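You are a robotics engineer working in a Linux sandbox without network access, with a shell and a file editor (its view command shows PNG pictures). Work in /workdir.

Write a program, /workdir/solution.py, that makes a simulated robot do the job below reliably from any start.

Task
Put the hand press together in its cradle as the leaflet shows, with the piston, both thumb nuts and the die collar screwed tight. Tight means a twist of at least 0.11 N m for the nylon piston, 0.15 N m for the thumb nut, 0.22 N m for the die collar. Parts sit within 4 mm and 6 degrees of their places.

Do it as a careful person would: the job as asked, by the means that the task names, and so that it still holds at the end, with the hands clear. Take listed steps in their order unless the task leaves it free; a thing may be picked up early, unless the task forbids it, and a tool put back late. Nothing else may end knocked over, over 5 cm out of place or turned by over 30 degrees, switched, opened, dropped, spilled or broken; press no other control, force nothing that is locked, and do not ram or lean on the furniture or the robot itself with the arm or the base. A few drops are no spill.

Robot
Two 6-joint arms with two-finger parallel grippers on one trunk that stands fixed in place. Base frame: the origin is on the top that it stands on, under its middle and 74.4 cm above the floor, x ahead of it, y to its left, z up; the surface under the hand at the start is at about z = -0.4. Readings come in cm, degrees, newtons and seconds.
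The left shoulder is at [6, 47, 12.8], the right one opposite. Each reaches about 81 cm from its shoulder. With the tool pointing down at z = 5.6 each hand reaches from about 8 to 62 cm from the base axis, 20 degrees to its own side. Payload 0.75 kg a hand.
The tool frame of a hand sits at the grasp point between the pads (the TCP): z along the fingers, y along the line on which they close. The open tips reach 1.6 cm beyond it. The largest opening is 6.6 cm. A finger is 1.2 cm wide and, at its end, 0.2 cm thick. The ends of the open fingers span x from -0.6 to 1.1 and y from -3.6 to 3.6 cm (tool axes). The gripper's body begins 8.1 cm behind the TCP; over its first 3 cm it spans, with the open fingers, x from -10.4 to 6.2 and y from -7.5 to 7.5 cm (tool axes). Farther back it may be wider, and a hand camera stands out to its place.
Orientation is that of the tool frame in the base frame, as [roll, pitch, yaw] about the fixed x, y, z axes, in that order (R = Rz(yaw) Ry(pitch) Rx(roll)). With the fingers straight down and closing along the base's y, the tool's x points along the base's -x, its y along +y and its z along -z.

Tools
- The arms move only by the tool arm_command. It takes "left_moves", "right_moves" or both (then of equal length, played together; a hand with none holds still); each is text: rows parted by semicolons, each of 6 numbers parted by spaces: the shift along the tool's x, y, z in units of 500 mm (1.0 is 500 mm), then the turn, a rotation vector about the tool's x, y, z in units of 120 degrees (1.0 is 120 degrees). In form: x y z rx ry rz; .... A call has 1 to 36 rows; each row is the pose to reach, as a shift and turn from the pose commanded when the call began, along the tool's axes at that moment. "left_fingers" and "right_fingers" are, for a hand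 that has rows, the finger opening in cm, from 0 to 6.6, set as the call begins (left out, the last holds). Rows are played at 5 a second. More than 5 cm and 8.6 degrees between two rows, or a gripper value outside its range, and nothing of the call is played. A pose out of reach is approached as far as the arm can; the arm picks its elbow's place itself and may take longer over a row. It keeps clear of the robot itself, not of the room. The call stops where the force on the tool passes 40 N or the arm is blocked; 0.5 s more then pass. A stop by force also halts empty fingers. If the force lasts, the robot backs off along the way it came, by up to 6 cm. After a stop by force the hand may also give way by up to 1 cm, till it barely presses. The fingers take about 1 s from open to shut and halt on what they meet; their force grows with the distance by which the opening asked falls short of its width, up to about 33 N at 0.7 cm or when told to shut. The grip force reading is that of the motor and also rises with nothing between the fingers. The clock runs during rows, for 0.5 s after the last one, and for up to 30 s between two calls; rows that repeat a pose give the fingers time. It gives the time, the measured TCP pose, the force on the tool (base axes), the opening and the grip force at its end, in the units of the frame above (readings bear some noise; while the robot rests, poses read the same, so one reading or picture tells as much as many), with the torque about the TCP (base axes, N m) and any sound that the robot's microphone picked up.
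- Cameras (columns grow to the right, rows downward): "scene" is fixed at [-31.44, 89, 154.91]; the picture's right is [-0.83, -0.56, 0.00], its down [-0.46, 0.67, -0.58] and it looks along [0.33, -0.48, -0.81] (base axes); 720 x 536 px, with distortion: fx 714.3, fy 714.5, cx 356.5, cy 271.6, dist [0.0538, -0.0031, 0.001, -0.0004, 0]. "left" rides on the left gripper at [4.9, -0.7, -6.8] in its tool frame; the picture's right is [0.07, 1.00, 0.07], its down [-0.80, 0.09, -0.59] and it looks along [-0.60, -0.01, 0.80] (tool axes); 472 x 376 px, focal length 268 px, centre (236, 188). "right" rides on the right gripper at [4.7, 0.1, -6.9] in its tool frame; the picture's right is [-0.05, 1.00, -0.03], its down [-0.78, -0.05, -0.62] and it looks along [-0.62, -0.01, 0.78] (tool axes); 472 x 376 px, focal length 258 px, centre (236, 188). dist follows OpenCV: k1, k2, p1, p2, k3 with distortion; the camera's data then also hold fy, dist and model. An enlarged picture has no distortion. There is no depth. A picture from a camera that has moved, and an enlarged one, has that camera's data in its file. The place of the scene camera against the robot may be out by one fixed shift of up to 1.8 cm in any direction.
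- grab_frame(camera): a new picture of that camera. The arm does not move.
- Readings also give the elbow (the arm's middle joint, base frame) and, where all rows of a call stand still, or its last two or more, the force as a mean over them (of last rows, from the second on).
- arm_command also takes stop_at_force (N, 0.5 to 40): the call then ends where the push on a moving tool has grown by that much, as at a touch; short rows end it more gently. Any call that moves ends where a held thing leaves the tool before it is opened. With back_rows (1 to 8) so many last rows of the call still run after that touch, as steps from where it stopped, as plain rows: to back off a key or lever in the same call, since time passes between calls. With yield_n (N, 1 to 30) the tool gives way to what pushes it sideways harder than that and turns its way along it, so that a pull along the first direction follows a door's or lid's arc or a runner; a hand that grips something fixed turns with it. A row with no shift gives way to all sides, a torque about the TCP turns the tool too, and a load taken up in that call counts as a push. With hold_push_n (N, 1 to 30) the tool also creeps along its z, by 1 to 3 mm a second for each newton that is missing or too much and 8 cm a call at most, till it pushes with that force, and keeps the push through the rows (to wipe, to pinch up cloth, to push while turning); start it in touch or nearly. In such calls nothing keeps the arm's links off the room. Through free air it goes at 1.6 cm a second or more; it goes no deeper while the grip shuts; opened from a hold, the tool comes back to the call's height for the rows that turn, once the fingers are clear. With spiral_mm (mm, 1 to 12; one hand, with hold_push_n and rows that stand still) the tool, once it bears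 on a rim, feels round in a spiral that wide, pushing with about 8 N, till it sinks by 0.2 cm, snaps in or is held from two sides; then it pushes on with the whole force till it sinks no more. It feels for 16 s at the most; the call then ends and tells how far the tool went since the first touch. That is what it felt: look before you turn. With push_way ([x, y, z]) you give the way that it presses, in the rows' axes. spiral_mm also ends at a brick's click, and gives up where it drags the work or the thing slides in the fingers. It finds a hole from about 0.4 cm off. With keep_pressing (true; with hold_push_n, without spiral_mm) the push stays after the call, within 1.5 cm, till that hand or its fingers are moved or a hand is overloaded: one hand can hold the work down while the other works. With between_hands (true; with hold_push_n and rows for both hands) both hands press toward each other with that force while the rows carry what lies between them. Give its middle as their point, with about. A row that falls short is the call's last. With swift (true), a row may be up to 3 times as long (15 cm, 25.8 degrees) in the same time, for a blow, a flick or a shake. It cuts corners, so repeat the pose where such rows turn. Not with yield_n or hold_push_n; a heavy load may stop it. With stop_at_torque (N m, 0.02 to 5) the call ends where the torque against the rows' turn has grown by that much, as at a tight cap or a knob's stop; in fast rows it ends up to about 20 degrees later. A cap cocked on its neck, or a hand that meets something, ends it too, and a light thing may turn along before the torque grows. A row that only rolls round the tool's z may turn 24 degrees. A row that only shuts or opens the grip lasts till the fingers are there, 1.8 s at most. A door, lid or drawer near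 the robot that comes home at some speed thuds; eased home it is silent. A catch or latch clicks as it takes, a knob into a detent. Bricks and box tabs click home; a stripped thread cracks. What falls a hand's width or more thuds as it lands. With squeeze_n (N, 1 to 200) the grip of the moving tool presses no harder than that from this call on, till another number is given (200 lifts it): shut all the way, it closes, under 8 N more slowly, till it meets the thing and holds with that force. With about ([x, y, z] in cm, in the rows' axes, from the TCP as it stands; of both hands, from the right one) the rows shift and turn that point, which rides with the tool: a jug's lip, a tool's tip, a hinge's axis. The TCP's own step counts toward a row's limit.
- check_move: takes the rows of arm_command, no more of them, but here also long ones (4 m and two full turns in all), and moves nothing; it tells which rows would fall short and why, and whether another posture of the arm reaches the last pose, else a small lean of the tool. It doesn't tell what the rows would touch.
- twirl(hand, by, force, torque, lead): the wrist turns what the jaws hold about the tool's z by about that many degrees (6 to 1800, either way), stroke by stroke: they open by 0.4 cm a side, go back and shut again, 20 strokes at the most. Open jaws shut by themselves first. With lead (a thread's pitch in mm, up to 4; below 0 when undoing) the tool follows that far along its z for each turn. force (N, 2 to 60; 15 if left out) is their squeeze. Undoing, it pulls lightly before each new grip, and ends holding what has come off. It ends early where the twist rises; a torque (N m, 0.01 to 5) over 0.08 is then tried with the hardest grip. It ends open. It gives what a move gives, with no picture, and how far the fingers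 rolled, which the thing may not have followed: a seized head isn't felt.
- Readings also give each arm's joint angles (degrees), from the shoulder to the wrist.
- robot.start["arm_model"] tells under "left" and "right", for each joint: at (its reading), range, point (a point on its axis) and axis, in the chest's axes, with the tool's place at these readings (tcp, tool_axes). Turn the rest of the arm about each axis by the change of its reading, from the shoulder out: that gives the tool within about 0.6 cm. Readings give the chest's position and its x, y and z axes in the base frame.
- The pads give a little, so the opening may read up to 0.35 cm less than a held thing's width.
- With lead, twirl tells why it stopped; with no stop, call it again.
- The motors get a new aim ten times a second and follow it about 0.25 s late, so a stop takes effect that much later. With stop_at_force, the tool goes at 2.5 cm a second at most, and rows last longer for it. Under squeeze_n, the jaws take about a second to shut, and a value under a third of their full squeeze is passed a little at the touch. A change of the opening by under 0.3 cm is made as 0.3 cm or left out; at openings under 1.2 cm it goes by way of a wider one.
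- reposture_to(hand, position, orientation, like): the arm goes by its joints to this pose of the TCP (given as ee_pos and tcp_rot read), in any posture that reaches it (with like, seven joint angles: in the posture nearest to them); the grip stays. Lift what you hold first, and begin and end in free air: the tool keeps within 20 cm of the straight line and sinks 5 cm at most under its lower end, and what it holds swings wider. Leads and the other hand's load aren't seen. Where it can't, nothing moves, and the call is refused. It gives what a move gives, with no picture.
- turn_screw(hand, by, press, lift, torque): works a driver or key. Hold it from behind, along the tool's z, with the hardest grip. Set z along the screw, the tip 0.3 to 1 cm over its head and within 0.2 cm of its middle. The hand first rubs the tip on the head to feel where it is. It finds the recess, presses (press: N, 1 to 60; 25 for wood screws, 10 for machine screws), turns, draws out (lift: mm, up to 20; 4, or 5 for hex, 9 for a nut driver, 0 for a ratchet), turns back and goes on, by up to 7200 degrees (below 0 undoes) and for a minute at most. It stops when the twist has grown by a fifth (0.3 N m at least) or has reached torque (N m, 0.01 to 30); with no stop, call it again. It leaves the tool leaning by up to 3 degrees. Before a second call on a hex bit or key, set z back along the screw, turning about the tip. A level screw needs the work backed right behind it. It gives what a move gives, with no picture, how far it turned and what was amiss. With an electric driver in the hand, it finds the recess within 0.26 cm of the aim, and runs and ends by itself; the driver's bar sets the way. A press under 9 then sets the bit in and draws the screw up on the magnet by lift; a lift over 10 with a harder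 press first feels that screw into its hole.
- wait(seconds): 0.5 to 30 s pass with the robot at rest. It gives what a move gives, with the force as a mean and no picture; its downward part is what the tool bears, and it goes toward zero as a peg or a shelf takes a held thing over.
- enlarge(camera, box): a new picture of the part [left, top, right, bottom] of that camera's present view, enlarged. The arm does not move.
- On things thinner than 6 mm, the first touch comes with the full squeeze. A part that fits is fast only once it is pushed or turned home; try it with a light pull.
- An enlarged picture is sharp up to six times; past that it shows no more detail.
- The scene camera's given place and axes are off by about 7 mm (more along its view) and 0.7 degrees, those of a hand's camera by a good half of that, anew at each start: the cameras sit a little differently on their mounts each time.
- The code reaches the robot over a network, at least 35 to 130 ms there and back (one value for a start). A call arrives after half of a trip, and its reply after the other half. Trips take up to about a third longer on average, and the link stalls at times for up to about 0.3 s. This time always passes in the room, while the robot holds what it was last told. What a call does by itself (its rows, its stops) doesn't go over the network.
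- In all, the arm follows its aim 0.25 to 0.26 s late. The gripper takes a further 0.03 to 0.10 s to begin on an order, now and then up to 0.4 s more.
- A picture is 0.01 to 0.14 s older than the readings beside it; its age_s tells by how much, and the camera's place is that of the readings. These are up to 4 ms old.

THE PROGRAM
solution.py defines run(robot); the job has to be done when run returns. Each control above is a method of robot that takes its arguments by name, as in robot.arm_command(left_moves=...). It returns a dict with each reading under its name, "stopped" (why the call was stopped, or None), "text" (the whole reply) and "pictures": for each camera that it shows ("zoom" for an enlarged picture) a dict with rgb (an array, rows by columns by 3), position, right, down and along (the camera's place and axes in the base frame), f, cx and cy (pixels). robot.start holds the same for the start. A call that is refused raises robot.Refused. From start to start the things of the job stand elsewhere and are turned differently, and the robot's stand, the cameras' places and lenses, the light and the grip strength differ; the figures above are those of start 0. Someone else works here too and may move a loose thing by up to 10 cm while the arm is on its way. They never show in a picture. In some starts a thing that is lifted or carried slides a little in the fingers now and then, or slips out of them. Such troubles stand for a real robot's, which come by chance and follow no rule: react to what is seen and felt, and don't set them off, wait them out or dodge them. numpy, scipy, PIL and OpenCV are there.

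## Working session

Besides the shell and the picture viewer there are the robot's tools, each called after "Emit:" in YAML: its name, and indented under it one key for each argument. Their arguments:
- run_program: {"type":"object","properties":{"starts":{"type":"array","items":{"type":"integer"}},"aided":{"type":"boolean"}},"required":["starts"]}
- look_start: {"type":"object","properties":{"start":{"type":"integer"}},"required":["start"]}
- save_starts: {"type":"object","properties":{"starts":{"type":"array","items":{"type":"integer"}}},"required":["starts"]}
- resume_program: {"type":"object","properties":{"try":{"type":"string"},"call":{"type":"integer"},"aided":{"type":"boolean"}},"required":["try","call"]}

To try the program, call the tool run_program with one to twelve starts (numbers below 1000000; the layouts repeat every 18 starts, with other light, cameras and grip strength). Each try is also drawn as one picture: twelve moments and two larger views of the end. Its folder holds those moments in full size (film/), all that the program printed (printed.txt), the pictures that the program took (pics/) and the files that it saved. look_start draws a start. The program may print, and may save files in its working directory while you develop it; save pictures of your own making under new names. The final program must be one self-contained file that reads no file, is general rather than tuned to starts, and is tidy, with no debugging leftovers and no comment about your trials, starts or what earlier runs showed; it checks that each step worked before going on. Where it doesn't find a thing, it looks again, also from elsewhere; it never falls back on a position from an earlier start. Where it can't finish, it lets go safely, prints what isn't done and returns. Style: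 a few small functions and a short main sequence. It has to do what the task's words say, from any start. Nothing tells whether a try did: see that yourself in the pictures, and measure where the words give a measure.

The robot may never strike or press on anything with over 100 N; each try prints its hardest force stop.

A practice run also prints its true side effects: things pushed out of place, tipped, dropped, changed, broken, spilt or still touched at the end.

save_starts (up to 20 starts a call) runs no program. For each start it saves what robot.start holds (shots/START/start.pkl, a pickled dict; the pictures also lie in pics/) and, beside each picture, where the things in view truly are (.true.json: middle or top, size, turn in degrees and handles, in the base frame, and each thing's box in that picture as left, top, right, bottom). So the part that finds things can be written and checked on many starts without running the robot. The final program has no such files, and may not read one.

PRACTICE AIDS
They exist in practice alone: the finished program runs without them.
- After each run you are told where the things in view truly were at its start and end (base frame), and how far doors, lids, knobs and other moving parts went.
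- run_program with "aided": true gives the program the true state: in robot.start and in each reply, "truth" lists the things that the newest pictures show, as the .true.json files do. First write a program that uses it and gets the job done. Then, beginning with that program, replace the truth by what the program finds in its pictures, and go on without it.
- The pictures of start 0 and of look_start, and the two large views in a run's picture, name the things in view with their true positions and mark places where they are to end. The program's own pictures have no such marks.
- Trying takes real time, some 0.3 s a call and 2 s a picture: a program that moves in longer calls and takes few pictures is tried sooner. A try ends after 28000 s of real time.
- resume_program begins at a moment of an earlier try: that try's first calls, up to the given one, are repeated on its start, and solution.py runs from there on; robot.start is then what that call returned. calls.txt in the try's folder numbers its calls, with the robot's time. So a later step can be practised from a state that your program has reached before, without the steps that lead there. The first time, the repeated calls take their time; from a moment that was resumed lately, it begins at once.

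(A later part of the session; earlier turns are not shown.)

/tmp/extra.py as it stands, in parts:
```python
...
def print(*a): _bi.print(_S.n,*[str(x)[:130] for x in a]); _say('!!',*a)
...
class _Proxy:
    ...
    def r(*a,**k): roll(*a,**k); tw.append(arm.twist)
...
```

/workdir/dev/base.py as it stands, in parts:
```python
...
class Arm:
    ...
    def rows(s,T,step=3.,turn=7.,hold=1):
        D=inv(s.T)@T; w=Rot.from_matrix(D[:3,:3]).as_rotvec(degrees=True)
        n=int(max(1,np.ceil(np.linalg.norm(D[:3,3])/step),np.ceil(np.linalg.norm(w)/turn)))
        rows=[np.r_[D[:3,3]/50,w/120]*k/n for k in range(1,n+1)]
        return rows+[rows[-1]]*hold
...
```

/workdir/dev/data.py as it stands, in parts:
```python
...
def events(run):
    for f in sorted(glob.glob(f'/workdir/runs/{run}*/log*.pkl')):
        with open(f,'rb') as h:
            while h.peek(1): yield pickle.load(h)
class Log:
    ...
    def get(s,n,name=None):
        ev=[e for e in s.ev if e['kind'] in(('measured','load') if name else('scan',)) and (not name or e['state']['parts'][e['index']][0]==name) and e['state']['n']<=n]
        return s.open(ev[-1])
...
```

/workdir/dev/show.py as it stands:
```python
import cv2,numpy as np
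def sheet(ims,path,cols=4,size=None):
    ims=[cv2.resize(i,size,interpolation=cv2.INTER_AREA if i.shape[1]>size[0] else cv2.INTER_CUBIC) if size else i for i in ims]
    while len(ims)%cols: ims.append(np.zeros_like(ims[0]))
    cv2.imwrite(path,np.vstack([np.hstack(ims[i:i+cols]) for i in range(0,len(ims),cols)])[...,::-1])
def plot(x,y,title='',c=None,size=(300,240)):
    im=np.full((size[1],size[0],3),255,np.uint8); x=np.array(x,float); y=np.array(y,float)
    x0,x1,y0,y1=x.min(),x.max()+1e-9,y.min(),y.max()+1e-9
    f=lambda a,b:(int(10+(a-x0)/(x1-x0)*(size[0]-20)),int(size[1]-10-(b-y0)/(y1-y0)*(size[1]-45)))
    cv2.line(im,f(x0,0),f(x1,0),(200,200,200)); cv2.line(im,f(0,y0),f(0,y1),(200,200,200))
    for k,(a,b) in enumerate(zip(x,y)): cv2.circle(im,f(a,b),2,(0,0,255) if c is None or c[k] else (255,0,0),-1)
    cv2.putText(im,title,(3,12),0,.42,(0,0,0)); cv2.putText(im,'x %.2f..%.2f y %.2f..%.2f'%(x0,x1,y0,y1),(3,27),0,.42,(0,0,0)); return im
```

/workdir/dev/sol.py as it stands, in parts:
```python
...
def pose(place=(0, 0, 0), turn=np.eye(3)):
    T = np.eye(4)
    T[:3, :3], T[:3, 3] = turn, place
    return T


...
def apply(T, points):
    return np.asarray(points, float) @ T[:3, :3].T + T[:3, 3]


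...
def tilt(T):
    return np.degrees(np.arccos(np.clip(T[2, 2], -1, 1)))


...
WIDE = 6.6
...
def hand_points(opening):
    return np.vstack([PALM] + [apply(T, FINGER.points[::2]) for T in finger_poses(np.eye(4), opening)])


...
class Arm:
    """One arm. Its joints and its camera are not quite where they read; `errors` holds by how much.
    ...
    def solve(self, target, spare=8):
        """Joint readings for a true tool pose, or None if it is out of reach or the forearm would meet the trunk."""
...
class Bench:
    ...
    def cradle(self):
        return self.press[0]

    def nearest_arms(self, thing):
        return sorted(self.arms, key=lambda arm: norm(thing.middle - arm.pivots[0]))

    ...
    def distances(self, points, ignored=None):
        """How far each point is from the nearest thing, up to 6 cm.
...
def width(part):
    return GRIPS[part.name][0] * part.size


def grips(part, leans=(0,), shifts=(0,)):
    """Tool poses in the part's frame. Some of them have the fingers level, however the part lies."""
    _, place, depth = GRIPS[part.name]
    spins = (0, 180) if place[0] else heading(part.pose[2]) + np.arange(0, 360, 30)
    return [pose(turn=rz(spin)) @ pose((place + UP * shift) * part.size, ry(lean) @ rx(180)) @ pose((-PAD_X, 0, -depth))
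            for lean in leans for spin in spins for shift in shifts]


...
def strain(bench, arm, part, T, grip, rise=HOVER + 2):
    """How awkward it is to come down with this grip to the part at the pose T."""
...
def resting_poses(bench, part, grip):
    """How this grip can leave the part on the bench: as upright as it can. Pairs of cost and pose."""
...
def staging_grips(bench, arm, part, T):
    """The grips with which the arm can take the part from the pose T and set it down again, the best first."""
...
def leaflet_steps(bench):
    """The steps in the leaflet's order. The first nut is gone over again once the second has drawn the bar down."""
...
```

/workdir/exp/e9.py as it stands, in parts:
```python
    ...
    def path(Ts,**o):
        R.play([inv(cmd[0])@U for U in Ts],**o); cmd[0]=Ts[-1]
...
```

```bash
cd /workdir && cat dev/t_283.py; cat dev/data.py; cat src/10_geometry.py src/20_shapes.py
```

```text
from data import *
L=Log('048_start283'); e,b,views,_=L.get(1521); Arm.allows=lambda s,T:True; import sol; sol.scan=lambda *a:views
th=b.parts[7]; seek(b,th,False); print(b.on_press(th),b.cradle.inner(th.middle))
for arm in b.nearest_arms(th):
    print(arm.side,[('%.0f'%(180-tilt(g)),'%.1f'%strain(b,arm,th,th.pose,g)) for g in itertools.islice(staging_grips(b,arm,th,th.pose),6)])
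import sys,glob,pickle,types,os,time
sys.path.insert(0,'/workdir/dev')
from sol import *
from show import sheet
np.set_printoptions(precision=2,suppress=True,linewidth=220)
NAMES={'pale press bar':'pale bar','dark press bar':'dark bar','brass barrel':'barrel','steel die':'die','nylon piston':'piston','thumb nut':'nut','die collar':'collar','press cradle':'cradle'}
def truth(n):
    import json
    out=[]
    for k in (n%18,n%18+18):
      for c in ('scene','right','left'):
        for t in json.load(open(f'/workdir/shots/{k}/pics/000_{c}.true.json'))['things']:
            if not any(o['name']==t['name'] and norm(np.subtract(o['centre'],t['centre']))<.5 for o in out): out.append(t)
    for t in out: t['kind']=NAMES.get(t['name'])
    return out
def survey(n,cal=True):
    st,log=pickle.load(open(glob.glob(f'/workdir/runs/00[78]_start{n}/log.pkl')[0],'rb'))
    rb=types.SimpleNamespace(start=st); arms={s:Arm(rb,s) for s in('right','left')}; views=[]; z=None
    if cal:
        x,z=pickle.load(open(f'/workdir/dev/cal/{n}.pkl','rb'))
        for s in arms: arms[s].errors=x[s]
    for k,p in enumerate(log):
        if n<117 and k==0: continue
        a=arms[p['side']]; a.joints=p['q']; a.opening=p['opening']; views.append(View(a,p,p['rgb']))
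    return arms,views,z
def true_things(n,dz=0):
    out=[]; tr=truth(n); s=[t['size'][0]/31.2 for t in tr if t['kind']=='cradle'][0]
    for t in tr:
        if t['kind']: out.append((t,s))
    return out
def draw(view,things,k=1,col=(0,255,255),im=None,occl=True):
    if im is None: im=cv2.resize(view.rgb,None,fx=k,fy=k,interpolation=cv2.INTER_CUBIC)
    for th in things:
        P=th.edges(view,[o for o in things if o is not th] if occl else [])[0]
        for u in view.project(P): cv2.circle(im,tuple(int(a) for a in ((u+.5)*k-.5)*16),16,col,-1,cv2.LINE_AA,4)
    return im
def crop(view,things,size=240,pad=1.3):
    th=things[0]; u=view.project(th.outer(th.shape.corners)); c=(u.min(0)+u.max(0))/2; h=(u.max(0)-u.min(0)).max()/2*pad; k=size/2/h
    M=np.array([[k,0,size/2-k*c[0]],[0,k,size/2-k*c[1]]]); im=cv2.warpAffine(view.rgb,M,(size,size),flags=cv2.INTER_CUBIC)
    for t in things:
        for p in view.project(t.edges(view,[o for o in things if o is not t])[0]): cv2.circle(im,tuple(int(a) for a in (M@np.r_[p,1])*16),14,(0,255,255),-1,cv2.LINE_AA,4)
    return im
def load_views(run,n):
    st=pickle.load(open(f'/workdir/dev/cal/start{n}.pkl','rb')); x,z=pickle.load(open(f'/workdir/dev/cal/{n}.pkl','rb'))
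    arms={s:Arm(types.SimpleNamespace(start=st),s) for s in x}
    for s in x: arms[s].errors=x[s]
    out=[]
    for d in pickle.load(open(f'/workdir/runs/{run}_start{n}/views.pkl','rb')):
        v=View.__new__(View); v.__dict__.update(d); v.arm=arms[d['side']]; v.locate(); out.append(v)
    return arms,out,z,{a[0]:Thing(*a) for a in pickle.load(open(f'/workdir/dev/cal/things{n}.pkl','rb'))}
def v6(T): return np.r_[T[:3,3],rotvec(T)]
def events(run):
    for f in sorted(glob.glob(f'/workdir/runs/{run}*/log*.pkl')):
        with open(f,'rb') as h:
            while h.peek(1): yield pickle.load(h)
class Log:
    def __init__(s,run):
        s.ev=list(events(run)); s.start=s.ev[0]['start']; s.run=run
    def bench(s,e):
        b=Bench(types.SimpleNamespace(start=s.start)); st=e['state']; b.table=st['table']; b.fixtures,b.parts=([Thing(*a) for a in st[k]] for k in('fixtures','parts')); b.press=[b.parts[k] for k in st['press']]
        b.active=None if st['active'] is None else b.arms[st['active']]
        for a,x,(l,h) in zip(b.arms,st['errors'],st['loads']): a.errors=x; a.load=None if l is None else b.parts[l]; a.held=h
        return b
    def views(s,e,b):
        out=[]
        for d in e['views']:
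            v=View.__new__(View); v.__dict__.update(d); v.rgb=cv2.imdecode(d['jpg'],1); v.arm=[a for a in b.arms if a.side==d['side']][0]; v.locate(); out.append(v)
        return out
    def get(s,n,name=None):
        ev=[e for e in s.ev if e['kind'] in(('measured','load') if name else('scan',)) and (not name or e['state']['parts'][e['index']][0]==name) and e['state']['n']<=n]
        return s.open(ev[-1])
    def open(s,e):
        b=s.bench(e); return e,b,s.views(e,b),b.parts[e['index']] if 'index' in e else None
"""Puts the hand press together in its cradle.

Lengths are in cm and angles in degrees; a pose is a 4 x 4 matrix in the base frame.
The arms first calibrate themselves on pictures of the bench. Every part is then found,
and measured again in the hand, by fitting its edges to the hand cameras' pictures.
"""
import itertools

import cv2
import numpy as np
from numpy.linalg import inv, norm
from scipy.ndimage import map_coordinates
from scipy.optimize import least_squares
from scipy.spatial import ConvexHull
from scipy.spatial.transform import Rotation

UP = np.array([0.0, 0.0, 1.0])
DOWN = np.diag([-1.0, 1.0, -1.0])


class Trouble(Exception):
    """A step did not work out."""


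# ---------------------------------------------------------------- geometry

def pose(place=(0, 0, 0), turn=np.eye(3)):
    T = np.eye(4)
    T[:3, :3], T[:3, 3] = turn, place
    return T


def rot(vector):
    return cv2.Rodrigues(np.radians(np.asarray(vector, float)))[0]


def rx(angle):
    return rot([angle, 0, 0])


def ry(angle):
    return rot([0, angle, 0])


def rz(angle):
    return rot([0, 0, angle])


def rotvec(T):
    return Rotation.from_matrix(T[:3, :3]).as_rotvec(degrees=True)


def unit(v):
    return np.asarray(v, float) / (norm(v, axis=-1, keepdims=True) + 1e-12)


def apply(T, points):
    return np.asarray(points, float) @ T[:3, :3].T + T[:3, 3]


def moved(T, shift=(0, 0, 0), turn=(0, 0, 0), about=None):
    """The pose turned about a point (its own origin by default) and shifted, in base axes."""
    about = T[:3, 3] if about is None else about
    R = rot(turn)
    return pose(about + shift - R @ about, R) @ T


def raised(T, height):
    return moved(T, UP * height)


def line(A, B, pace):
    """Poses from A to B, at most pace apart."""
    shift, turn = B[:3, 3] - A[:3, 3], rotvec(B @ inv(A))
    count = int(np.clip(np.ceil(max(norm(shift) / pace, norm(turn) / 6)), 1, 35))
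    return [moved(A, shift * k, turn * k) for k in np.linspace(0, 1, count + 1)]


def gap(A, B, lever=6):
    """How far two poses are apart, with their turn counted at the end of a lever."""
    return max(norm(A[:3, 3] - B[:3, 3]), lever * np.radians(norm(rotvec(A @ inv(B)))))


def heading(v):
    return np.degrees(np.arctan2(v[1], v[0]))


def wrapped(angle, period=360):
    return (angle + period / 2) % period - period / 2


def tilt(T):
    return np.degrees(np.arccos(np.clip(T[2, 2], -1, 1)))


def swing(a, b):
    """The rotation vector that takes direction a to direction b."""
    axis = np.cross(a, b)
    return unit(axis) * np.degrees(np.arctan2(norm(axis), a @ b))


# ---------------------------------------------------------------- shapes

def circle(r, z, x=0.0, y=0.0):
    a = np.linspace(0, 2 * np.pi, 28 if r > 0.6 else 12, endpoint=False)
    return np.c_[x + r * np.cos(a), y + r * np.sin(a), np.full(len(a), z)]


def rod(r, low, high, x=0.0, y=0.0):
    return np.vstack([circle(r, low, x, y), circle(r, high, x, y)])


def pin(r, low, high, chamfer, x=0.0):
    return np.vstack([rod(r, low, high - 2 * chamfer, x), circle(r - chamfer, high, x)])


def slab(half_outline, low, high):
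    return np.array([(x, s * y, z) for x, y in half_outline for s in (1, -1) for z in (low, high)])


def pair(piece, mirror=(-1, 1, 1)):
    return [piece, piece * mirror]


class Shape:
    """Convex pieces and the rims of their holes (points, piece, facing), with edge samples."""

    def __init__(self, pieces, rims=(), spacing=0.25):
        self.pieces, self.corners = pieces, np.vstack(pieces)
        self.middle, self.half = (self.corners.max(0) + self.corners.min(0)) / 2, np.ptp(self.corners, axis=0) / 2
        self.planes, edges = [], []
        for k, points in enumerate(pieces):
            hull = ConvexHull(points)
            normals = hull.equations[:, :3]
            self.planes.append(np.unique(hull.equations.round(5), axis=0))
            for f, (corners, others) in enumerate(zip(hull.simplices, hull.neighbors)):
                edges += [np.r_[points[corners[c - 1]], points[corners[c - 2]], normals[f], normals[g], k, 0]
                          for c, g in enumerate(others) if g > f and normals[f] @ normals[g] < 0.9999]
        for points, k, facing in rims:
            edges += [np.r_[a, b, UP * facing, UP * facing, k, 1]
                      for a, b in zip(points, np.roll(points, 1, axis=0))]
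        edges = np.array(edges)
        length = norm(edges[:, 3:6] - edges[:, :3], axis=1)
        count = np.maximum(1, np.round(length / spacing)).astype(int)
        share = np.concatenate([(np.arange(n) + 0.5) / n for n in count])[:, None]
        start, end, self.side_a, self.side_b, flags = np.hsplit(np.repeat(edges, count, axis=0), [3, 6, 9, 12])
        self.points = start + share * (end - start)
        self.along = unit(end - start)
        self.length = np.repeat(length / count, count)
        self.piece = flags[:, 0]
        self.sharp = ((self.side_a * self.side_b).sum(1) < 0.85) | (flags[:, 1] > 0)

    def hides(self, eye, points, own=-1, margin=0.01):
        hidden = np.zeros(len(points), bool)
        for k, planes in enumerate(self.planes):
            a = planes[:, :3] @ eye + planes[:, 3] - margin
            b = points @ planes[:, :3].T + planes[:, 3] - margin
            t = a / (a - b + 1e-12)
            enter = np.where(a > 0, np.where(b > 0, 2, t), 0).max(1)
            leave = np.where((a <= 0) & (b > 0), t, 1).min(1)
            hidden |= (enter < leave) & (own != k)
        return hidden

    def visible(self, eye):
        """Indices of the samples that show as edges from this point."""
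        sight = unit(eye - self.points)
        a, b = (self.side_a * sight).sum(1), (self.side_b * sight).sum(1)
        k = np.flatnonzero((a * b < 0) | (self.sharp & (a > 0.05) & (b > 0.05)))
        return k[~self.hides(eye, self.points[k], self.piece[k])]

    def distance(self, points):
        return np.min([(points @ p[:, :3].T + p[:, 3]).max(-1) for p in self.planes], axis=0)


BAR = 1.24
BAR_PIECES = [slab([(-7.06, 1.27), (-1.98, 3.2), (1.98, 3.2), (7.06, 1.27)], 0, BAR),
              *pair(slab([(7.06, 1.27), (8.49, 1.05)], 0, BAR)),
              *pair(slab([(8.49, 1.05), (13.39, 1.05), (13.68, 0.76)], 0, BAR))]
POST = np.array([(x, y, z) for x in (10.95, 13.02)
                 for y, z in ((1.17, 2.74), (2.49, 2.74), (2.49, 9.08), (1.44, 9.08), (1.17, 8.35))])
END_STOP = np.vstack([slab([(13.82, 1.89), (14.96, 1.89)], 2.74, 5.15),
                      slab([(14.08, 1.89), (14.96, 1.89)], 5.15, 5.87)])
STUD_X = 4.9
SHAPES = {
    "cradle": Shape([slab([(-15.6, 5.2), (15.6, 5.2)], 0, 0.42), slab([(-15.08, 4.22), (15.08, 4.22)], 0.42, 2.74),
                     *pair(POST), *pair(POST * (1, -1, 1)), *pair(END_STOP),
                     *pair(slab([(10.95, 1.17), (13.02, 1.17)], 2.74, 4.16))], spacing=0.5),
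    "pale bar": Shape(BAR_PIECES + [rod(0.32, BAR, 2.5)], spacing=0.35),
    "dark bar": Shape(BAR_PIECES, [(circle(r, BAR, x), 0, 1) for r, x in ((1.53, 0), (0.35, STUD_X), (0.35, -STUD_X))],
                      spacing=0.35),
    "piston": Shape([rod(1.62, 0, 1.28), pin(1.08, 1.28, 6.6, 0.16)], [(circle(0.38, 0), 0, -1)]),
    "barrel": Shape([slab([(-5.93, 0.75), (-1.12, 2.07), (1.12, 2.07), (5.93, 0.75)], 0, 0.3),
                     pin(1.46, 0.3, 6.22, 0.1), *pair(pin(0.29, 0.3, 2.72, 0.11, STUD_X))],
                    [(circle(1.16, 6.22), 1, 1), (circle(1.16, 0), 0, -1)]),
    "nut": Shape([rod(0.75, 0, 0.45), rod(1.07, 0.45, 1.49)], [(circle(0.31, 1.49), 1, 1), (circle(0.31, 0), 0, -1)]),
    "die": Shape([rod(1.05, 0, 0.49), rod(1.42, 0.49, 0.87), rod(1.02, 0.87, 1.4)]),
    "collar": Shape([rod(1.92, 0, 1.58)], [(circle(1.1, 1.58), 0, 1), (circle(1.55, 0), 0, -1)]),
    "board": Shape([slab([(-11.35, 9.95), (11.35, 9.95)], 0, 0.78), rod(0.8, 0.78, 2.3, -1.8, 5), rod(0.27, 0.78, 2.3, 8.1, 5)],
                   spacing=0.5),
    "rack": Shape([slab([(-18.5, 14), (18.5, 14)], 0, 1.4)], spacing=9),
    "robot": Shape([rod(5.5, 0, 3), rod(3, 3, 60), *pair(rod(6, 0, 20, 6, 47), (1, -1, 1)),
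                    *pair(slab([(-9, 9), (14.5, 9)], 0, 1) + (0, 47, 0), (1, -1, 1))], spacing=9),
    "leaflet": Shape([np.array([(x, y, z) for x in (-21, 21) for y, z in ((-9.65, 0), (5.5, 0), (5.5, 26.5))])], spacing=1),
}
TINTS = {"barrel": (0.25, 0.25, -0.5), "collar": (0.5, 0.5, -1), "nut": (0.5, 0.5, -1), "piston": (-1.5, 0, 1.7),
         "pale bar": (0.1, 0.1, 0.1), "dark bar": (-0.4, -0.4, 0)}
LEVEL = ("cradle", "board", "leaflet")
ROUND = ("piston", "nut", "die", "collar")
FAINT = ("piston", "die", "cradle")
FINGER = Shape([np.array([(x, y, 1.58) for x in (-0.17, 0.85) for y in (0, 0.2)]
                         + [(-1.55, 0, -6), (2.65, 0, -6), (-2.9, 2.1, -4.7), (2.9, 2.1, -4.7)])], spacing=0.4)
PALM = np.vstack([np.mgrid[x0:x1:4j, -y:y:(2 + int(y)) * 1j, z0:z1:3j].reshape(3, -1).T for x0, x1, y, z0, z1 in (
    (-2.2, 2.2, 7.5, -9.6, -6.8), (-4, 2.5, 3.3, -22, -9.6), (4.2, 6.2, 1, -9, -6.9), (-11.5, -6, 3.6, -14.3, -9.5))])
FINGER_OUTLINE = np.vstack([np.linspace((-0.2, 0, 1.45), (-0.98, 0, -3), 8),
                            np.linspace((-0.05, 0, 1.58), (0.75, 0, 1.58), 6),
                            np.linspace((0.89, 0.25, 1.3), (1.63, 0.98, -1.6), 8)])
```

```bash
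cd /workdir && cat > dev/t_289.py <<'E'
from data import *
L=Log('052_start289'); e,b,views,th=L.get(1382,'nut'); Arm.allows=lambda s,T,berth=0:True
print(th.pose, th.middle, b.cradle.pose)
steps=leaflet_steps(b); step=[s for s in steps if s.part is th][0]
for arm in b.nearest_arms(th):
    gs=list(itertools.islice(staging_grips(b,arm,th,th.pose),8))
    print(arm.side,[('%.0f'%(180-tilt(g)),'%.1f'%strain(b,arm,th,th.pose,g)) for g in gs])
    for g in gs: print(norm(apply(th.pose@g,hand_points(WIDE))[:,:2],axis=1).min(), [(round(c,1),round(tilt(T))) for c,T in resting_poses(b,th,g)])
    for lean in (0,20,35,45,55,65,90,-90,-65,-55,-45):
      for g in grips(th,(lean,)):
        tool=th.pose@g
        if abs(tool[2,1])<.3 and tool[2,2]<-.3:
            pts=apply(tool,hand_points(width(th)+1))
            print(lean,np.round(tool[:3,2],2),np.round(tool[:3,0],2),arm.solve(tool),b.distances(pts,th).min().round(2),(pts[:,2]-b.table).min().round(2),strain(b,arm,th,th.pose,g))
E
cd dev && python3 t_289.py; grep -n "check_move" ../runs/052_start289/calls.txt | tail -5; sed -n 1318,1340p ../runs/052_start289/calls.txt | cut -c1-200
```

```text
[[ 0.02  0.51 -0.86 14.27]
 [-0.02 -0.86 -0.51 -0.18]
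 [-1.    0.03 -0.    1.1 ]
 [ 0.    0.    0.    1.  ]] [13.58 -0.59  1.1 ] [[ 0.15 -0.99 -0.   26.01]
 [ 0.99  0.15 -0.    4.27]
 [ 0.   -0.    1.    0.18]
 [ 0.    0.    0.    1.  ]]
right []
20 [ 0.81  0.48 -0.34] [0.29 0.17 0.94] [107.3   35.44 114.77 -97.3   62.27 -35.14] -3.02 -6.49 inf
35 [ 0.71  0.42 -0.57] [0.49 0.29 0.82] [103.74  28.43 113.75 -83.84  49.21 -50.76] -3.32 -2.61 inf
45 [ 0.61  0.36 -0.71] [0.61 0.36 0.71] None -2.7 0.13 inf
55 [ 0.49  0.29 -0.82] [0.7  0.42 0.58] None -1.56 0.35 inf
65 [ 0.36  0.22 -0.91] [0.78 0.46 0.42] None -0.64 0.38 inf
90 [ 0.  0. -1.] [0.86 0.51 0.  ] [  83.48   29.65   88.31   -4.51   59.69 -131.99] -0.57 0.55 inf
-90 [ 0.  0. -1.] [-0.86 -0.51 -0.  ] [82.85 30.39 86.99 -4.44 60.31 47.35] -0.05 0.55 inf
-65 [ 0.36  0.22 -0.91] [-0.78 -0.46 -0.42] None -0.3 0.37 inf
-55 [ 0.49  0.29 -0.82] [-0.7  -0.42 -0.58] None -1.02 0.34 inf
-45 [ 0.61  0.36 -0.71] [-0.61 -0.36 -0.71] None -2.23 0.32 inf
left []
20 [ 0.81  0.48 -0.34] [0.29 0.17 0.94] None -3.02 -6.49 inf
35 [ 0.71  0.42 -0.57] [0.49 0.29 0.82] None -3.32 -2.61 inf
45 [ 0.61  0.36 -0.71] [0.61 0.36 0.71] None -2.7 0.13 inf
55 [ 0.49  0.29 -0.82] [0.7  0.42 0.58] None -1.56 0.35 inf
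65 [ 0.36  0.22 -0.91] [0.78 0.46 0.42] None -0.64 0.38 inf
90 [ 0.  0. -1.] [0.86 0.51 0.  ] [ 81.72  32.87  82.48  -1.33  65.3  -66.49] -0.57 0.55 inf
-90 [ 0.  0. -1.] [-0.86 -0.51 -0.  ] [ 80.98  32.44  83.23  -1.24  64.94 112.74] -0.05 0.55 inf
-65 [ 0.36  0.22 -0.91] [-0.78 -0.46 -0.42] None -0.3 0.37 inf
-55 [ 0.49  0.29 -0.82] [-0.7  -0.42 -0.58] None -1.02 0.34 inf
-45 [ 0.61  0.36 -0.71] [-0.61 -0.36 -0.71] None -2.23 0.32 inf
1176:1176 1344.1 s check_move
1177:1177 1344.3 s check_move
1178:1178 1344.4 s check_move
1179:1179 1344.6 s check_move
1180:1180 1344.8 s check_move
1318 1543.0 s arm_command
1319 1545.0 s arm_command
1320 1546.7 s arm_command
1321 1546.8 s enlarge
1322 1551.7 s arm_command
1323 1552.7 s arm_command
1324 1552.9 s enlarge
1325 1555.5 s arm_command
1326 1560.3 s arm_command
1327 1562.5 s arm_command
1328 1562.7 s enlarge
1329 1565.5 s arm_command
1330 1565.6 s enlarge
1331 1568.5 s arm_command
1332 1573.4 s arm_command
1333 1575.6 s arm_command
1334 1575.7 s enlarge
1335 1580.8 s arm_command
1336 1581.0 s enlarge
1337 1583.9 s arm_command
1338 1584.0 s enlarge
1339 1587.5 s arm_command
1340 1592.5 s arm_command
```

```bash
cd /workdir/dev && cat t_zone.py; cat > t_push.py <<'E'
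from data import *
for d in sorted(glob.glob('/workdir/runs/04[678]_*')+glob.glob('/workdir/runs/052_*')):
    run=os.path.basename(d); rows=[]
    try:
      for e in events(run):
        if e['kind']=='call' and 'press_home' in e['where'] and 'sink' in e['where'] and 'straighten' not in e['where']:
            s=e['side']; r=e['reply']; rows.append((e['n'],r[s+'_ee_pos'][2],r[s+'_ft_force'][2],norm(r[s+'_ft_force']),bool(r['stopped'])))
    except Exception as x: print(run,x)
    if not rows: continue
    a=np.array(rows); low=a[:,1].min(); h=a[:,1]-low
    f=lambda lo,hi: a[(h>lo)&(h<=hi),2].max(initial=0)
    print(run,'rounds',1+(np.diff(a[:,0])>5).sum(),'maxF >2.5: %.0f, 1-2.5: %.0f, .5-1: %.0f, .25-.5: %.0f, .15-.25 %.0f; end %.0f'%(f(2.5,9),f(1,2.5),f(.5,1),f(.25,.5),f(.15,.25),a[:,3].max()),'STOP' if a[:,4].any() else '')
E
python3 t_push.py
```

```text
import sys; sys.path.insert(0,'/workdir/dev')
import fake,sol; from sol import *
def setup(n):
    th,x,z=fake.world(108+n); rb=fake.Fake(); b=Bench(rb)
    for a in b.arms: a.errors=x[a.side]; a.take(rb.reply()); park(b,a)
    b.table=z; b.parts=[t for t in th if t.name not in('board','leaflet')]; b.press=b.parts[:1]
    b.fixtures=[Thing("robot",pose(UP*z),1)]+[t for t in th if t.name in('leaflet',)]
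    return b
if __name__=='__main__':
    b=setup(int(sys.argv[1])); name=sys.argv[2]; xs,ys=eval(sys.argv[3]); p=[t for t in b.parts if t.name==name][0]; b.parts=[b.parts[0],p]
    print('   '+''.join('%6d'%y for y in ys))
    for x in xs:
        row='%3d'%x
        for y in ys:
            p.pose=moved(resting(name,p.size,rz(40),b.table).pose,(x,y,0))
            if b.distances(p.outer(p.shape.points)+UP*.4,p).min()<-1.2: row+='     .'; continue
            arm=b.nearest_arms(p)[0]; v=len(list(viewpoints(b,arm,p))); g=next(staging_grips(b,arm,p,p.pose),None)
            row+='  %d/%2s'%(v,'X' if g is None else '%.0f'%(180-tilt(g)))
        print(row,flush=True)
047_start254 rounds 1 maxF >2.5: 11, 1-2.5: 10, .5-1: 11, .25-.5: 11, .15-.25 0; end 36 
047_start256 rounds 1 maxF >2.5: 29, 1-2.5: 15, .5-1: 20, .25-.5: 0, .15-.25 19; end 38 
047_start257 rounds 1 maxF >2.5: 11, 1-2.5: 11, .5-1: 14, .25-.5: 12, .15-.25 13; end 36 
047_start258 rounds 1 maxF >2.5: 12, 1-2.5: 12, .5-1: 12, .25-.5: 13, .15-.25 15; end 35 
047_start259 rounds 3 maxF >2.5: 15, 1-2.5: 15, .5-1: 17, .25-.5: 22, .15-.25 20; end 36 
047_start260 rounds 1 maxF >2.5: 13, 1-2.5: 15, .5-1: 17, .25-.5: 0, .15-.25 20; end 37 
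047_start261 rounds 1 maxF >2.5: 8, 1-2.5: 9, .5-1: 8, .25-.5: 9, .15-.25 9; end 38 
047_start262 rounds 1 maxF >2.5: 10, 1-2.5: 12, .5-1: 11, .25-.5: 13, .15-.25 15; end 35 
047_start264 rounds 7 maxF >2.5: 11, 1-2.5: 36, .5-1: 36, .25-.5: 0, .15-.25 0; end 37 
047_start266 rounds 1 maxF >2.5: 10, 1-2.5: 10, .5-1: 11, .25-.5: 12, .15-.25 0; end 36 
047_start269 rounds 1 maxF >2.5: 10, 1-2.5: 12, .5-1: 13, .25-.5: 12, .15-.25 0; end 37 
048_start270 rounds 1 maxF >2.5: 10, 1-2.5: 14, .5-1: 12, .25-.5: 12, .15-.25 0; end 36 
048_start271 rounds 1 maxF >2.5: 12, 1-2.5: 12, .5-1: 18, .25-.5: 21, .15-.25 20; end 34 
048_start272 rounds 1 maxF >2.5: 13, 1-2.5: 14, .5-1: 20, .25-.5: 16, .15-.25 0; end 38 
048_start273 rounds 1 maxF >2.5: 15, 1-2.5: 16, .5-1: 23, .25-.5: 20, .15-.25 0; end 37 
048_start275 rounds 1 maxF >2.5: 13, 1-2.5: 12, .5-1: 15, .25-.5: 14, .15-.25 0; end 35 
048_start278 rounds 1 maxF >2.5: 9, 1-2.5: 10, .5-1: 10, .25-.5: 9, .15-.25 0; end 36 
048_start279 rounds 28 maxF >2.5: 14, 1-2.5: 15, .5-1: 14, .25-.5: 18, .15-.25 23; end 41 STOP
048_start280 rounds 1 maxF >2.5: 11, 1-2.5: 11, .5-1: 12, .25-.5: 11, .15-.25 13; end 36 
048_start281 rounds 1 maxF >2.5: 13, 1-2.5: 14, .5-1: 17, .25-.5: 16, .15-.25 16; end 36 
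048_start283 rounds 1 maxF >2.5: 9, 1-2.5: 15, .5-1: 11, .25-.5: 10, .15-.25 10; end 37 
048_start285 rounds 1 maxF >2.5: 10, 1-2.5: 10, .5-1: 14, .25-.5: 12, .15-.25 0; end 35 
048_start287 rounds 1 maxF >2.5: 9, 1-2.5: 10, .5-1: 10, .25-.5: 10, .15-.25 9; end 38 
052_start289 rounds 1 maxF >2.5: 10, 1-2.5: 11, .5-1: 16, .25-.5: 15, .15-.25 12; end 37 
052_start292 rounds 1 maxF >2.5: 10, 1-2.5: 26, .5-1: 13, .25-.5: 11, .15-.25 12; end 37 
052_start294 rounds 1 maxF >2.5: 12, 1-2.5: 14, .5-1: 18, .25-.5: 0, .15-.25 14; end 34 STOP
052_start295 rounds 1 maxF >2.5: 18, 1-2.5: 9, .5-1: 11, .25-.5: 11, .15-.25 0; end 35 
052_start296 rounds 1 maxF >2.5: 14, 1-2.5: 16, .5-1: 17, .25-.5: 16, .15-.25 19; end 36 
052_start297 rounds 1 maxF >2.5: 11, 1-2.5: 11, .5-1: 15, .25-.5: 13, .15-.25 0; end 33 STOP
052_start298 rounds 1 maxF >2.5: 9, 1-2.5: 11, .5-1: 10, .25-.5: 9, .15-.25 11; end 38 
052_start300 rounds 1 maxF >2.5: 10, 1-2.5: 9, .5-1: 14, .25-.5: 13, .15-.25 14; end 35 
052_start301 rounds 1 maxF >2.5: 12, 1-2.5: 20, .5-1: 14, .25-.5: 14, .15-.25 0; end 36 
052_start302 rounds 1 maxF >2.5: 13, 1-2.5: 16, .5-1: 19, .25-.5: 17, .15-.25 18; end 35 
052_start304 rounds 1 maxF >2.5: 15, 1-2.5: 16, .5-1: 16, .25-.5: 22, .15-.25 22; end 34 
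052_start305 rounds 1 maxF >2.5: 15, 1-2.5: 21, .5-1: 24, .25-.5: 21, .15-.25 22; end 38 
```

```bash
cd /workdir && cat dev/fake.py | head -90; cat src/55_search.py; cat src/50_fitting.py
```

```text
"""kinematic fake: tests the planner only"""
import sys,pickle,time,types; sys.path.insert(0,'/workdir/dev')
import sol; from sol import *
np.set_printoptions(precision=1,suppress=True,linewidth=200)
class Refused(Exception): pass
class Fake:
    Refused=Refused
    def __init__(s):
        s.start=pickle.load(open('/workdir/dev/cal/start108.pkl','rb')); s.t=0; s.calls=0
        s.k={a:Arm(s,a) for a in('left','right')}; s.open={'left':6.6,'right':6.6}
    def reply(s):
        r=dict(stopped=None,t=s.t)
        for a,k in s.k.items():
            T=k.chain(k.joints)[0]; q=np.zeros(7); q[JOINTS]=k.joints
            r.update({a+'_ee_pos':T[:3,3],a+'_tcp_rot':Rotation.from_matrix(T[:3,:3]).as_euler('xyz',degrees=True),a+'_joint angles':q,a+'_opening':s.open[a],a+'_ft_force':[0,0,0],a+'_torque':np.zeros(3)})
        return r
    def check_move(s,**o):
        a='left' if 'left_moves' in o else 'right'; k=s.k[a]; v=np.array(o[a+'_moves'].split(),float); s.checks+=1
        P=apply(k.chain(k.joints)[0]@pose(v[:3]*50,rot(v[3:]*120)),hand_points(s.open[a]))
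        return dict(text='no clear posture' if norm(P-k.pivots[0]*(1,1,0),axis=1).min()<12.2 else '')
    checks=0
    def arm_command(s,**o):
        a='left' if 'left_moves' in o else 'right'; k=s.k[a]; T0=k.chain(k.joints)[0]; prev=np.eye(4); rows=o[a+'_moves'].split(';'); s.calls+=1
        assert len(rows)<=36,len(rows)
        if a+'_fingers' in o: s.open[a]=o[a+'_fingers'] or s.width
        for row in rows:
            v=np.array(row.split(),float); S=pose(v[:3]*50,rot(v[3:]*120)); D=inv(prev)@S; prev=S; w=rotvec(D)
            assert norm(D[:3,3])<5 and norm(w)<(24 if norm(w[:2])<.01 else 8.6),(D[:3,3],w)
            target=T0@S; q=k.joints.copy()
            for _ in range(30):
                T,axes,piv=k.chain(q); miss=np.r_[target[:3,3]-T[:3,3],.3*rotvec(target@inv(T))]
                if norm(miss)<.002: break
                J=np.r_[np.radians(np.cross(axes,T[:3,3]-piv)).T,.3*axes.T]; st=np.linalg.solve(J.T@J+1e-4*np.eye(6),J.T@miss); q=np.clip(q+st*min(1,10/abs(st).max()),*k.limits.T)
            if norm(miss)>.1: print('      SHORT',a,target[:3,3],miss,q)
            k.joints=q; s.t+=.2
        s.t+=.6
        return dict(s.reply(),stopped='torque grew' if 'stop_at_torque' in o else None)
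def world(n):
    th=[Thing(*a) for a in pickle.load(open(f'/workdir/dev/cal/things{n}.pkl','rb'))]; x,z=pickle.load(open(f'/workdir/dev/cal/{n}.pkl','rb'))
    if n==116: th[-2].pose=moved(resting('die',th[0].size,rz(0)@ry(36),z).pose,[44.8,-14.1,0])
    return th,x,z
def play(n,change=None,verbose=False):
    th,x,z=world(n); rb=Fake(); log=[]
    if change: change(th,z)
    def survey(b):
        for a in b.arms: a.errors=x[a.side]; a.take(rb.reply()); park(b,a)
        b.table=z; b.parts=[t for t in th if t.name not in('board','leaflet')]; b.press=b.parts[:1]
        dark,pale=b.parts[1].pose,b.parts[2].pose; along=dark[:3,0]+pale[:3,0]*np.sign(dark[:3,0]@pale[:3,0])
        b.fixtures=[Thing("robot",pose(UP*z),1),Thing("rack",pose(np.r_[(dark+pale)[:2,3]/2,z],rz(heading(along))),1)]+[t for t in th if t.name in('board','leaflet')]
    def measured(b,t,views,*a):
        if len(views)<2 and sys._getframe(1).f_code.co_name!='glimpse': log.append(f'({len(views)} views of {t.name})')
        if t.name=='die' and t.middle[2]>9: t.pose=raised(t.pose,-.1)
        return Thing(t.name,t.pose,t.size,1. if views else 0)
    def pick_(b,arm,part,G):
        rb.width=width(part); log.append('%s:%s'%(arm.side[0].upper(),part.name[:4])+('/%.0f'%(180-tilt(G)) if tilt(G)<179 else '')+(' s%.1f'%c if (c:=strain(b,arm,part,part.pose,G))>3 else '')); O['pick'](b,arm,part,G)
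    def set_down_(b,arm,*a):
        p=arm.load; O['set_down'](b,arm,*a); p.pose=raised(p.pose,b.table-p.bottom); log.append('>(%.0f,%.0f)'%tuple(p.middle[:2])+('t%.0f'%tilt(p.pose) if tilt(p.pose)>5 else ''))
    def crossing_(b,arm,target):
        w=O['crossing'](b,arm,target)
        if not w or sys._getframe(1).f_code.co_name!='go': return w
        A,B=w; r=b.room(arm,*line(arm.tool,A,1),*arm.route(*(arm.solve(T,0)+arm.errors[:6] for T in(A,B))),*line(B,target,1))
        if r<.6: log.append('[room %.1f %s->%s]'%(r,arm.tool[:3,3],target[:3,3]))
        return A,B
    sol.survey=survey; sol.measured=measured; sol.check_load=lambda arm:setattr(arm.load,'match',1) or 0; sol.tighten=lambda a,n:1; Arm.view_of=lambda a,t:None; sol.pick=pick_; sol.set_down=set_down_; sol.crossing=crossing_
    sol.print=lambda *a:log.append('\n    !! '+' '.join(map(str,a))) if 'together' not in a[0] else log.append('OK')
    t=time.time(); sol.run(rb); print(f'L{n%18} t{rb.t:.0f} c{rb.calls}+{rb.checks} cpu{time.time()-t:.0f}',' '.join(log),flush=True)
O={k:getattr(sol,k) for k in('pick','set_down','crossing')}
if __name__=='__main__':
    for n in map(int,sys.argv[1:]): play(108+n)
# ---------------------------------------------------------------- searching the bench

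class Map:
    """What several views agree on, height by height: level edges, as doubled-angle vectors, and colour."""

    def __init__(self, views, low, high, cell):
        self.views, self.low, self.cell = views, np.array(low, float), cell
        self.size = tuple(int(n) for n in np.subtract(high, low) / cell)
        self.x, self.y = np.meshgrid(*(self.low[k] + cell * np.arange(self.size[k]) for k in (0, 1)))
        self.places = np.c_[self.x.ravel(), self.y.ravel(), np.zeros(self.x.size)]
        self.images = [cv2.convertScaleAbs(log_image(view.rgb, 8 * cell), alpha=80, beta=-196) for view in views]
        self.levels = {}

    def level(self, height):
        z = 4 * self.cell * round(height / (4 * self.cell))
        if z not in self.levels:
            edges, colours, weights = 0, 0, 0.02
            for view, image in zip(self.views, self.images):
                flat, valid = view.flattened(image, np.r_[self.low, z], self.cell, self.size)
                flat = flat / np.float32(80)
                slope = ((cv2.Sobel(flat, -1, 1, 0) + 1j * cv2.Sobel(flat, -1, 0, 1)) ** 2).sum(2)
                slant = np.hypot(self.x - view.eye[0], self.y - view.eye[1]) / (view.eye[2] - z)
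                weight = (cv2.erode(valid.astype(np.uint8), np.ones((3, 3))) / (1 + slant ** 2) ** 2).astype(np.float32)
                edges = edges + weight * slope / (abs(slope) + 0.1)
                colours, weights = colours + weight[..., None] * flat, weights + weight
            self.levels[z] = edges / weights, colours / weights[..., None]
        return self.levels[z]

    def outline_fit(self, thing, cells, free):
        """How well the outline of the thing, seen from above, fits when it is shifted to these cells."""
        k = thing.shape.visible(thing.inner(thing.middle + 60 * UP))
        k = k[thing.outer(thing.shape.points[k])[:, 2] < thing.bottom + 8.4][::1 + len(k) // 120]
        points, along = thing.outer(thing.shape.points[k]), thing.shape.along[k] @ thing.pose[:3, :3].T
        vectors = (-(along[:, 0] - 1j * along[:, 1]) ** 2 * thing.shape.length[k]).astype(np.complex64)
        offsets = np.round(points[:, :2] / self.cell).astype(int) @ (1, self.size[0])
        return sum(vector * self.level(z)[0].take(cells + offset, mode="clip") * free.take(cells + offset, mode="clip")
                   for vector, offset, z in zip(vectors, offsets, points[:, 2])).real / abs(vectors).sum()

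    def colour_fit(self, thing, free):
        """How much each cell stands out from its surroundings: in the thing's colour, or else as a spot."""
        colour = self.level(thing.middle[2])[1]
        colour = (colour - cv2.medianBlur((80 * colour).astype(np.uint8), 45) / 80) * free[..., None]
        if thing.name != "die":
            return cv2.GaussianBlur(colour @ TINTS.get(thing.name, (0, 0, 0)), (0, 0), 5).ravel()
        contrast = cv2.GaussianBlur(norm(colour, axis=2), (0, 0), 5)
        beside = [np.roll(contrast, step, (0, 1)) + np.roll(contrast, -step, (0, 1))
                  for step in (18 * circle(1, 0)[:14, :2]).astype(int)]
        return (2 * contrast - np.max(beside, axis=0)).ravel()

    def candidates(self, guesses, known):
        """Places for a thing, the likeliest first, each with its likeliest guesses and a score."""
        taken = np.zeros(self.size[::-1], np.uint8)
        for outline in (other.outer(piece)[:, :2] for other in known for piece in other.shape.pieces):
            cv2.fillConvexPoly(taken, cv2.convexHull(((outline - self.low) / self.cell).astype(np.int32)), 1)
        free = cv2.dilate(taken, np.ones((5, 5))) == 0
        colour = self.colour_fit(guesses[0], free) - taken.ravel()
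        cells = np.flatnonzero(colour >= np.sort(colour)[-30000:][0])
        colour, places = np.minimum(colour[cells], 0.3), self.places[cells]
        scores = np.array([self.outline_fit(guess, cells, free) + colour for guess in guesses], np.float32)
        peaks = scores.max(0)
        while peaks.max() > -1:
            best = peaks.argmax()
            distance = norm(places - places[best], axis=1) / self.cell
            local, spots = scores[:, distance < 4], places[distance < 4]
            yield [guesses[k].at(moved(guesses[k].pose, spots[local[k].argmax()]))
                   for k in np.argsort(-local.max(1))[:100]], (colour[best] + local.max()) / 2
            peaks[distance < 10] = -1


def resting(name, size, turn, height):
    """The thing turned like this over the origin, with its lowest point at this height."""
    shape = SHAPES[name]
    place = -turn @ shape.middle * size
    place[2] = height - size * (shape.corners @ turn[2]).min()
    return Thing(name, pose(place, turn), size)


def guesses_for(name, size, floors):
    """The ways in which a thing may be lying at these heights."""
    def spun(step, tilts=(0,), span=360):
        return [rz(a) @ ry(t) for t in tilts for a in range(0, span, step)]

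    turns = {
        "cradle": spun(3, span=180), "pale bar": spun(3, span=180), "dark bar": spun(3, span=180),
        "leaflet": [rz(a) for a in range(-140, -40, 2)],
        "board": [rz(a) for a in range(-160, -20, 3)],
        "barrel": spun(6, span=180) + [turn @ rx(t) for turn in spun(10) for t in (12, 96)],
        "piston": spun(360) + spun(10, (90, 96, 104)),
        "die": spun(360) + spun(30, (20, 38, 55, 90)),
    }.get(name, spun(360, (0, 180)) + spun(30, (20, 38, 90)))
    sizes = [size] if size else [0.92, 0.96, 1.0, 1.04, 1.08]
    return [resting(name, s, turn, floor) for s in sizes for turn in turns for floor in floors]


def nearest_views(views, thing, count):
    share = np.array([view.shows(thing.outer(thing.shape.points[::5])).mean() for view in views])
    distance = np.array([norm(view.eye - thing.middle) for view in views])
    return [views[k] for k in np.argsort(-share / distance)[:count] if share[k] > 0.2]


def search(name, size, floors, chart, known, misses=()):
    """The best match on the map for a thing, away from the known ones and preferably not where it was missed before."""
    slack = ([1, 1, 0.2, 0.3, 0.3, 3] if name in LEVEL else [0.7, 0.7, 0.5, 12, 12, 10]) + [0.001 if size else 0.05]
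    reaches = chart.cell * np.array([3, 2.5, 2, 1.3, 1, 0.7])
    places, found = list(itertools.islice(chart.candidates(guesses_for(name, size, floors), known), 30)), []
    for count, chosen in [(3, slice(1))] if name in LEVEL else [(3, slice(5)), (30, slice(5)), (6, slice(5, None))]:
        for guesses, score in places[:count]:
            views = nearest_views(chart.views, guesses[0], 5)
            for thing in (fit(guess, views, slack, reaches) for guess in guesses[chosen]):
                doubts = max(0, 3 - len(views)) + sum(norm(thing.middle - miss) < 1 for miss in misses)
                found.append((thing, score, 0.15 * doubts))
        if max(thing.match - doubt for thing, _, doubt in found) > 0.55:
            break
    return max(found, key=lambda f: f[0].match + f[1] - f[2] + 0.04 * f[0].pose[2, 2])[0]


# ---------------------------------------------------------------- fitting shapes to pictures

STEPS = np.arange(-12, 13)


class Thing:
    """A shape at a pose.

    `match` tells how well its edges showed in the last fit, from 0 to 1; `misses` lists where it was looked for in vain.
    """

    def __init__(self, name, T, size, match=0.0):
        self.name, self.shape, self.pose, self.size, self.match = name, SHAPES[name], T, size, match
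        self.radius, self.misses = norm(self.shape.half) * size, []

    def at(self, T):
        return Thing(self.name, T, self.size, self.match)

    def outer(self, points):
        return apply(self.pose, np.asarray(points) * self.size)

    def inner(self, points):
        return apply(inv(self.pose), points) / self.size

    @property
    def middle(self):
        return self.outer(self.shape.middle)

    @property
    def bottom(self):
        return self.outer(self.shape.corners)[:, 2].min()

    def doubts(self, seen):
        """Whether a fit is too poor to be this thing. Each time that it is missed, less is asked."""
        return seen.match < max(0.3, (0.35 if self.name in FAINT else 0.46) - 0.04 * len(self.misses))

    def edges(self, view, others):
        """The edge samples that the view shows: their places, directions and lengths."""
        k = self.shape.visible(self.inner(view.eye))
        k = k[view.shows(self.outer(self.shape.points[k]))]
        for other in others:
            k = k[~other.shape.hides(other.inner(view.eye), other.inner(self.outer(self.shape.points[k])), margin=-0.03)]
        return self.outer(self.shape.points[k]), self.shape.along[k] @ self.pose[:3, :3].T, self.shape.length[k]


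def edge_peaks(view, points, along, reach):
    """Searches the picture across each edge. In search steps: the shift per cm, the peaks, their strength."""
    u = view.project(points)
    tangent = unit(view.project(points + 0.01 * along) - u)
    normal = tangent[:, ::-1] * (1, -1)
    depth = points @ view.matrix[2, :3] + view.matrix[2, 3]
    step = max(0.7, reach * view.lens[0, 0] / np.median(depth) / 10)
    low, high = np.maximum(u.min(0) - 16 * step, 0).astype(int), (u.max(0) + 16 * step).astype(int)
    image = log_image(view.rgb[low[1]:high[1], low[0]:high[0]], max(0.7, 0.6 * step))
    lines = (u - low)[:, None] + step * STEPS[:, None] * normal[:, None]
    profile = sum(cv2.remap(image, (lines + step * k * tangent[:, None]).astype(np.float32), None, cv2.INTER_LINEAR,
                            borderMode=cv2.BORDER_REPLICATE) for k in (-1.5, 0, 1.5)) / 3
    slope = norm(profile[:, 2:] - profile[:, :-2], axis=2)
    before, here, after = slope[:, :-2], slope[:, 1:-1], slope[:, 2:]
    peaks = STEPS[2:-2] + np.clip((after - before) / (4 * here - 2 * before - 2 * after + 1e-6), -0.5, 0.5)
    strength = np.where((here >= before) & (here > after), here ** 2 / (here ** 2 + 0.1 ** 2), 0)
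    shift = normal @ view.matrix[:2, :3] - (normal * u).sum(1)[:, None] * view.matrix[2, :3]
    return shift / (depth[:, None] * step), peaks, strength


def fit(thing, views, slack, reaches, others=(), frame=None):
    """The thing moved onto the pictures' edges.

    slack says how far it may plausibly shift, turn and grow, along and about the axes of frame.
    """
    frame = pose(thing.middle) if frame is None else frame
    axes, x, stiffness = frame[:3, :3], np.zeros(7), 1 / np.square(slack)
    now = thing.at(thing.pose)
    for reach in reaches:
        rows, centre = [], frame[:3, 3] + axes @ x[:3]
        for view in views:
            points, along, length = now.edges(view, others)
            if len(points) > 8:
                shift, peaks, strength = edge_peaks(view, points, along, reach)
                J = np.c_[shift @ axes, np.radians(np.cross(points - centre, shift)) @ axes,
                          (shift * (points - now.pose[:3, 3])).sum(1)]
                rows.append((J, peaks, strength, length))
        if not rows:
            return Thing(thing.name, thing.pose, thing.size)
        J, peaks, strength, length = map(np.concatenate, zip(*rows))
        change = np.zeros(7)
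        for spread in (5, 4, 3, 2.5, 2, 1.5, 1.5):
            pull = strength * np.exp(-0.5 * ((peaks - (J @ change)[:, None]) / spread) ** 2)
            total = pull.sum(1) + 1e-9
            weighted = J.T * (length * total / (total + 0.3) / spread)
            change = np.linalg.solve(weighted @ J + np.diag(stiffness),
                                     weighted @ ((pull * peaks).sum(1) / total) - stiffness * x)
        x += change
        now = Thing(thing.name, moved(now.pose, axes @ change[:3], axes @ change[3:6], centre),
                    now.size * (1 + change[6]), np.average(pull.max(1), weights=length))
    return now


def improved(best, poses, gain, views, slack, reaches, **options):
    """The best fit so far, unless the thing fits better by this gain from one of these poses."""
    guesses = sorted((fit(best.at(T), views, slack, reaches[:3], **options) for T in poses), key=lambda g: -g.match)
    other = max((fit(guess, views, slack, reaches, **options) for guess in guesses[:3]), key=lambda g: g.match)
    return other if other.match > max(best.match + gain, 0.48) else best
```

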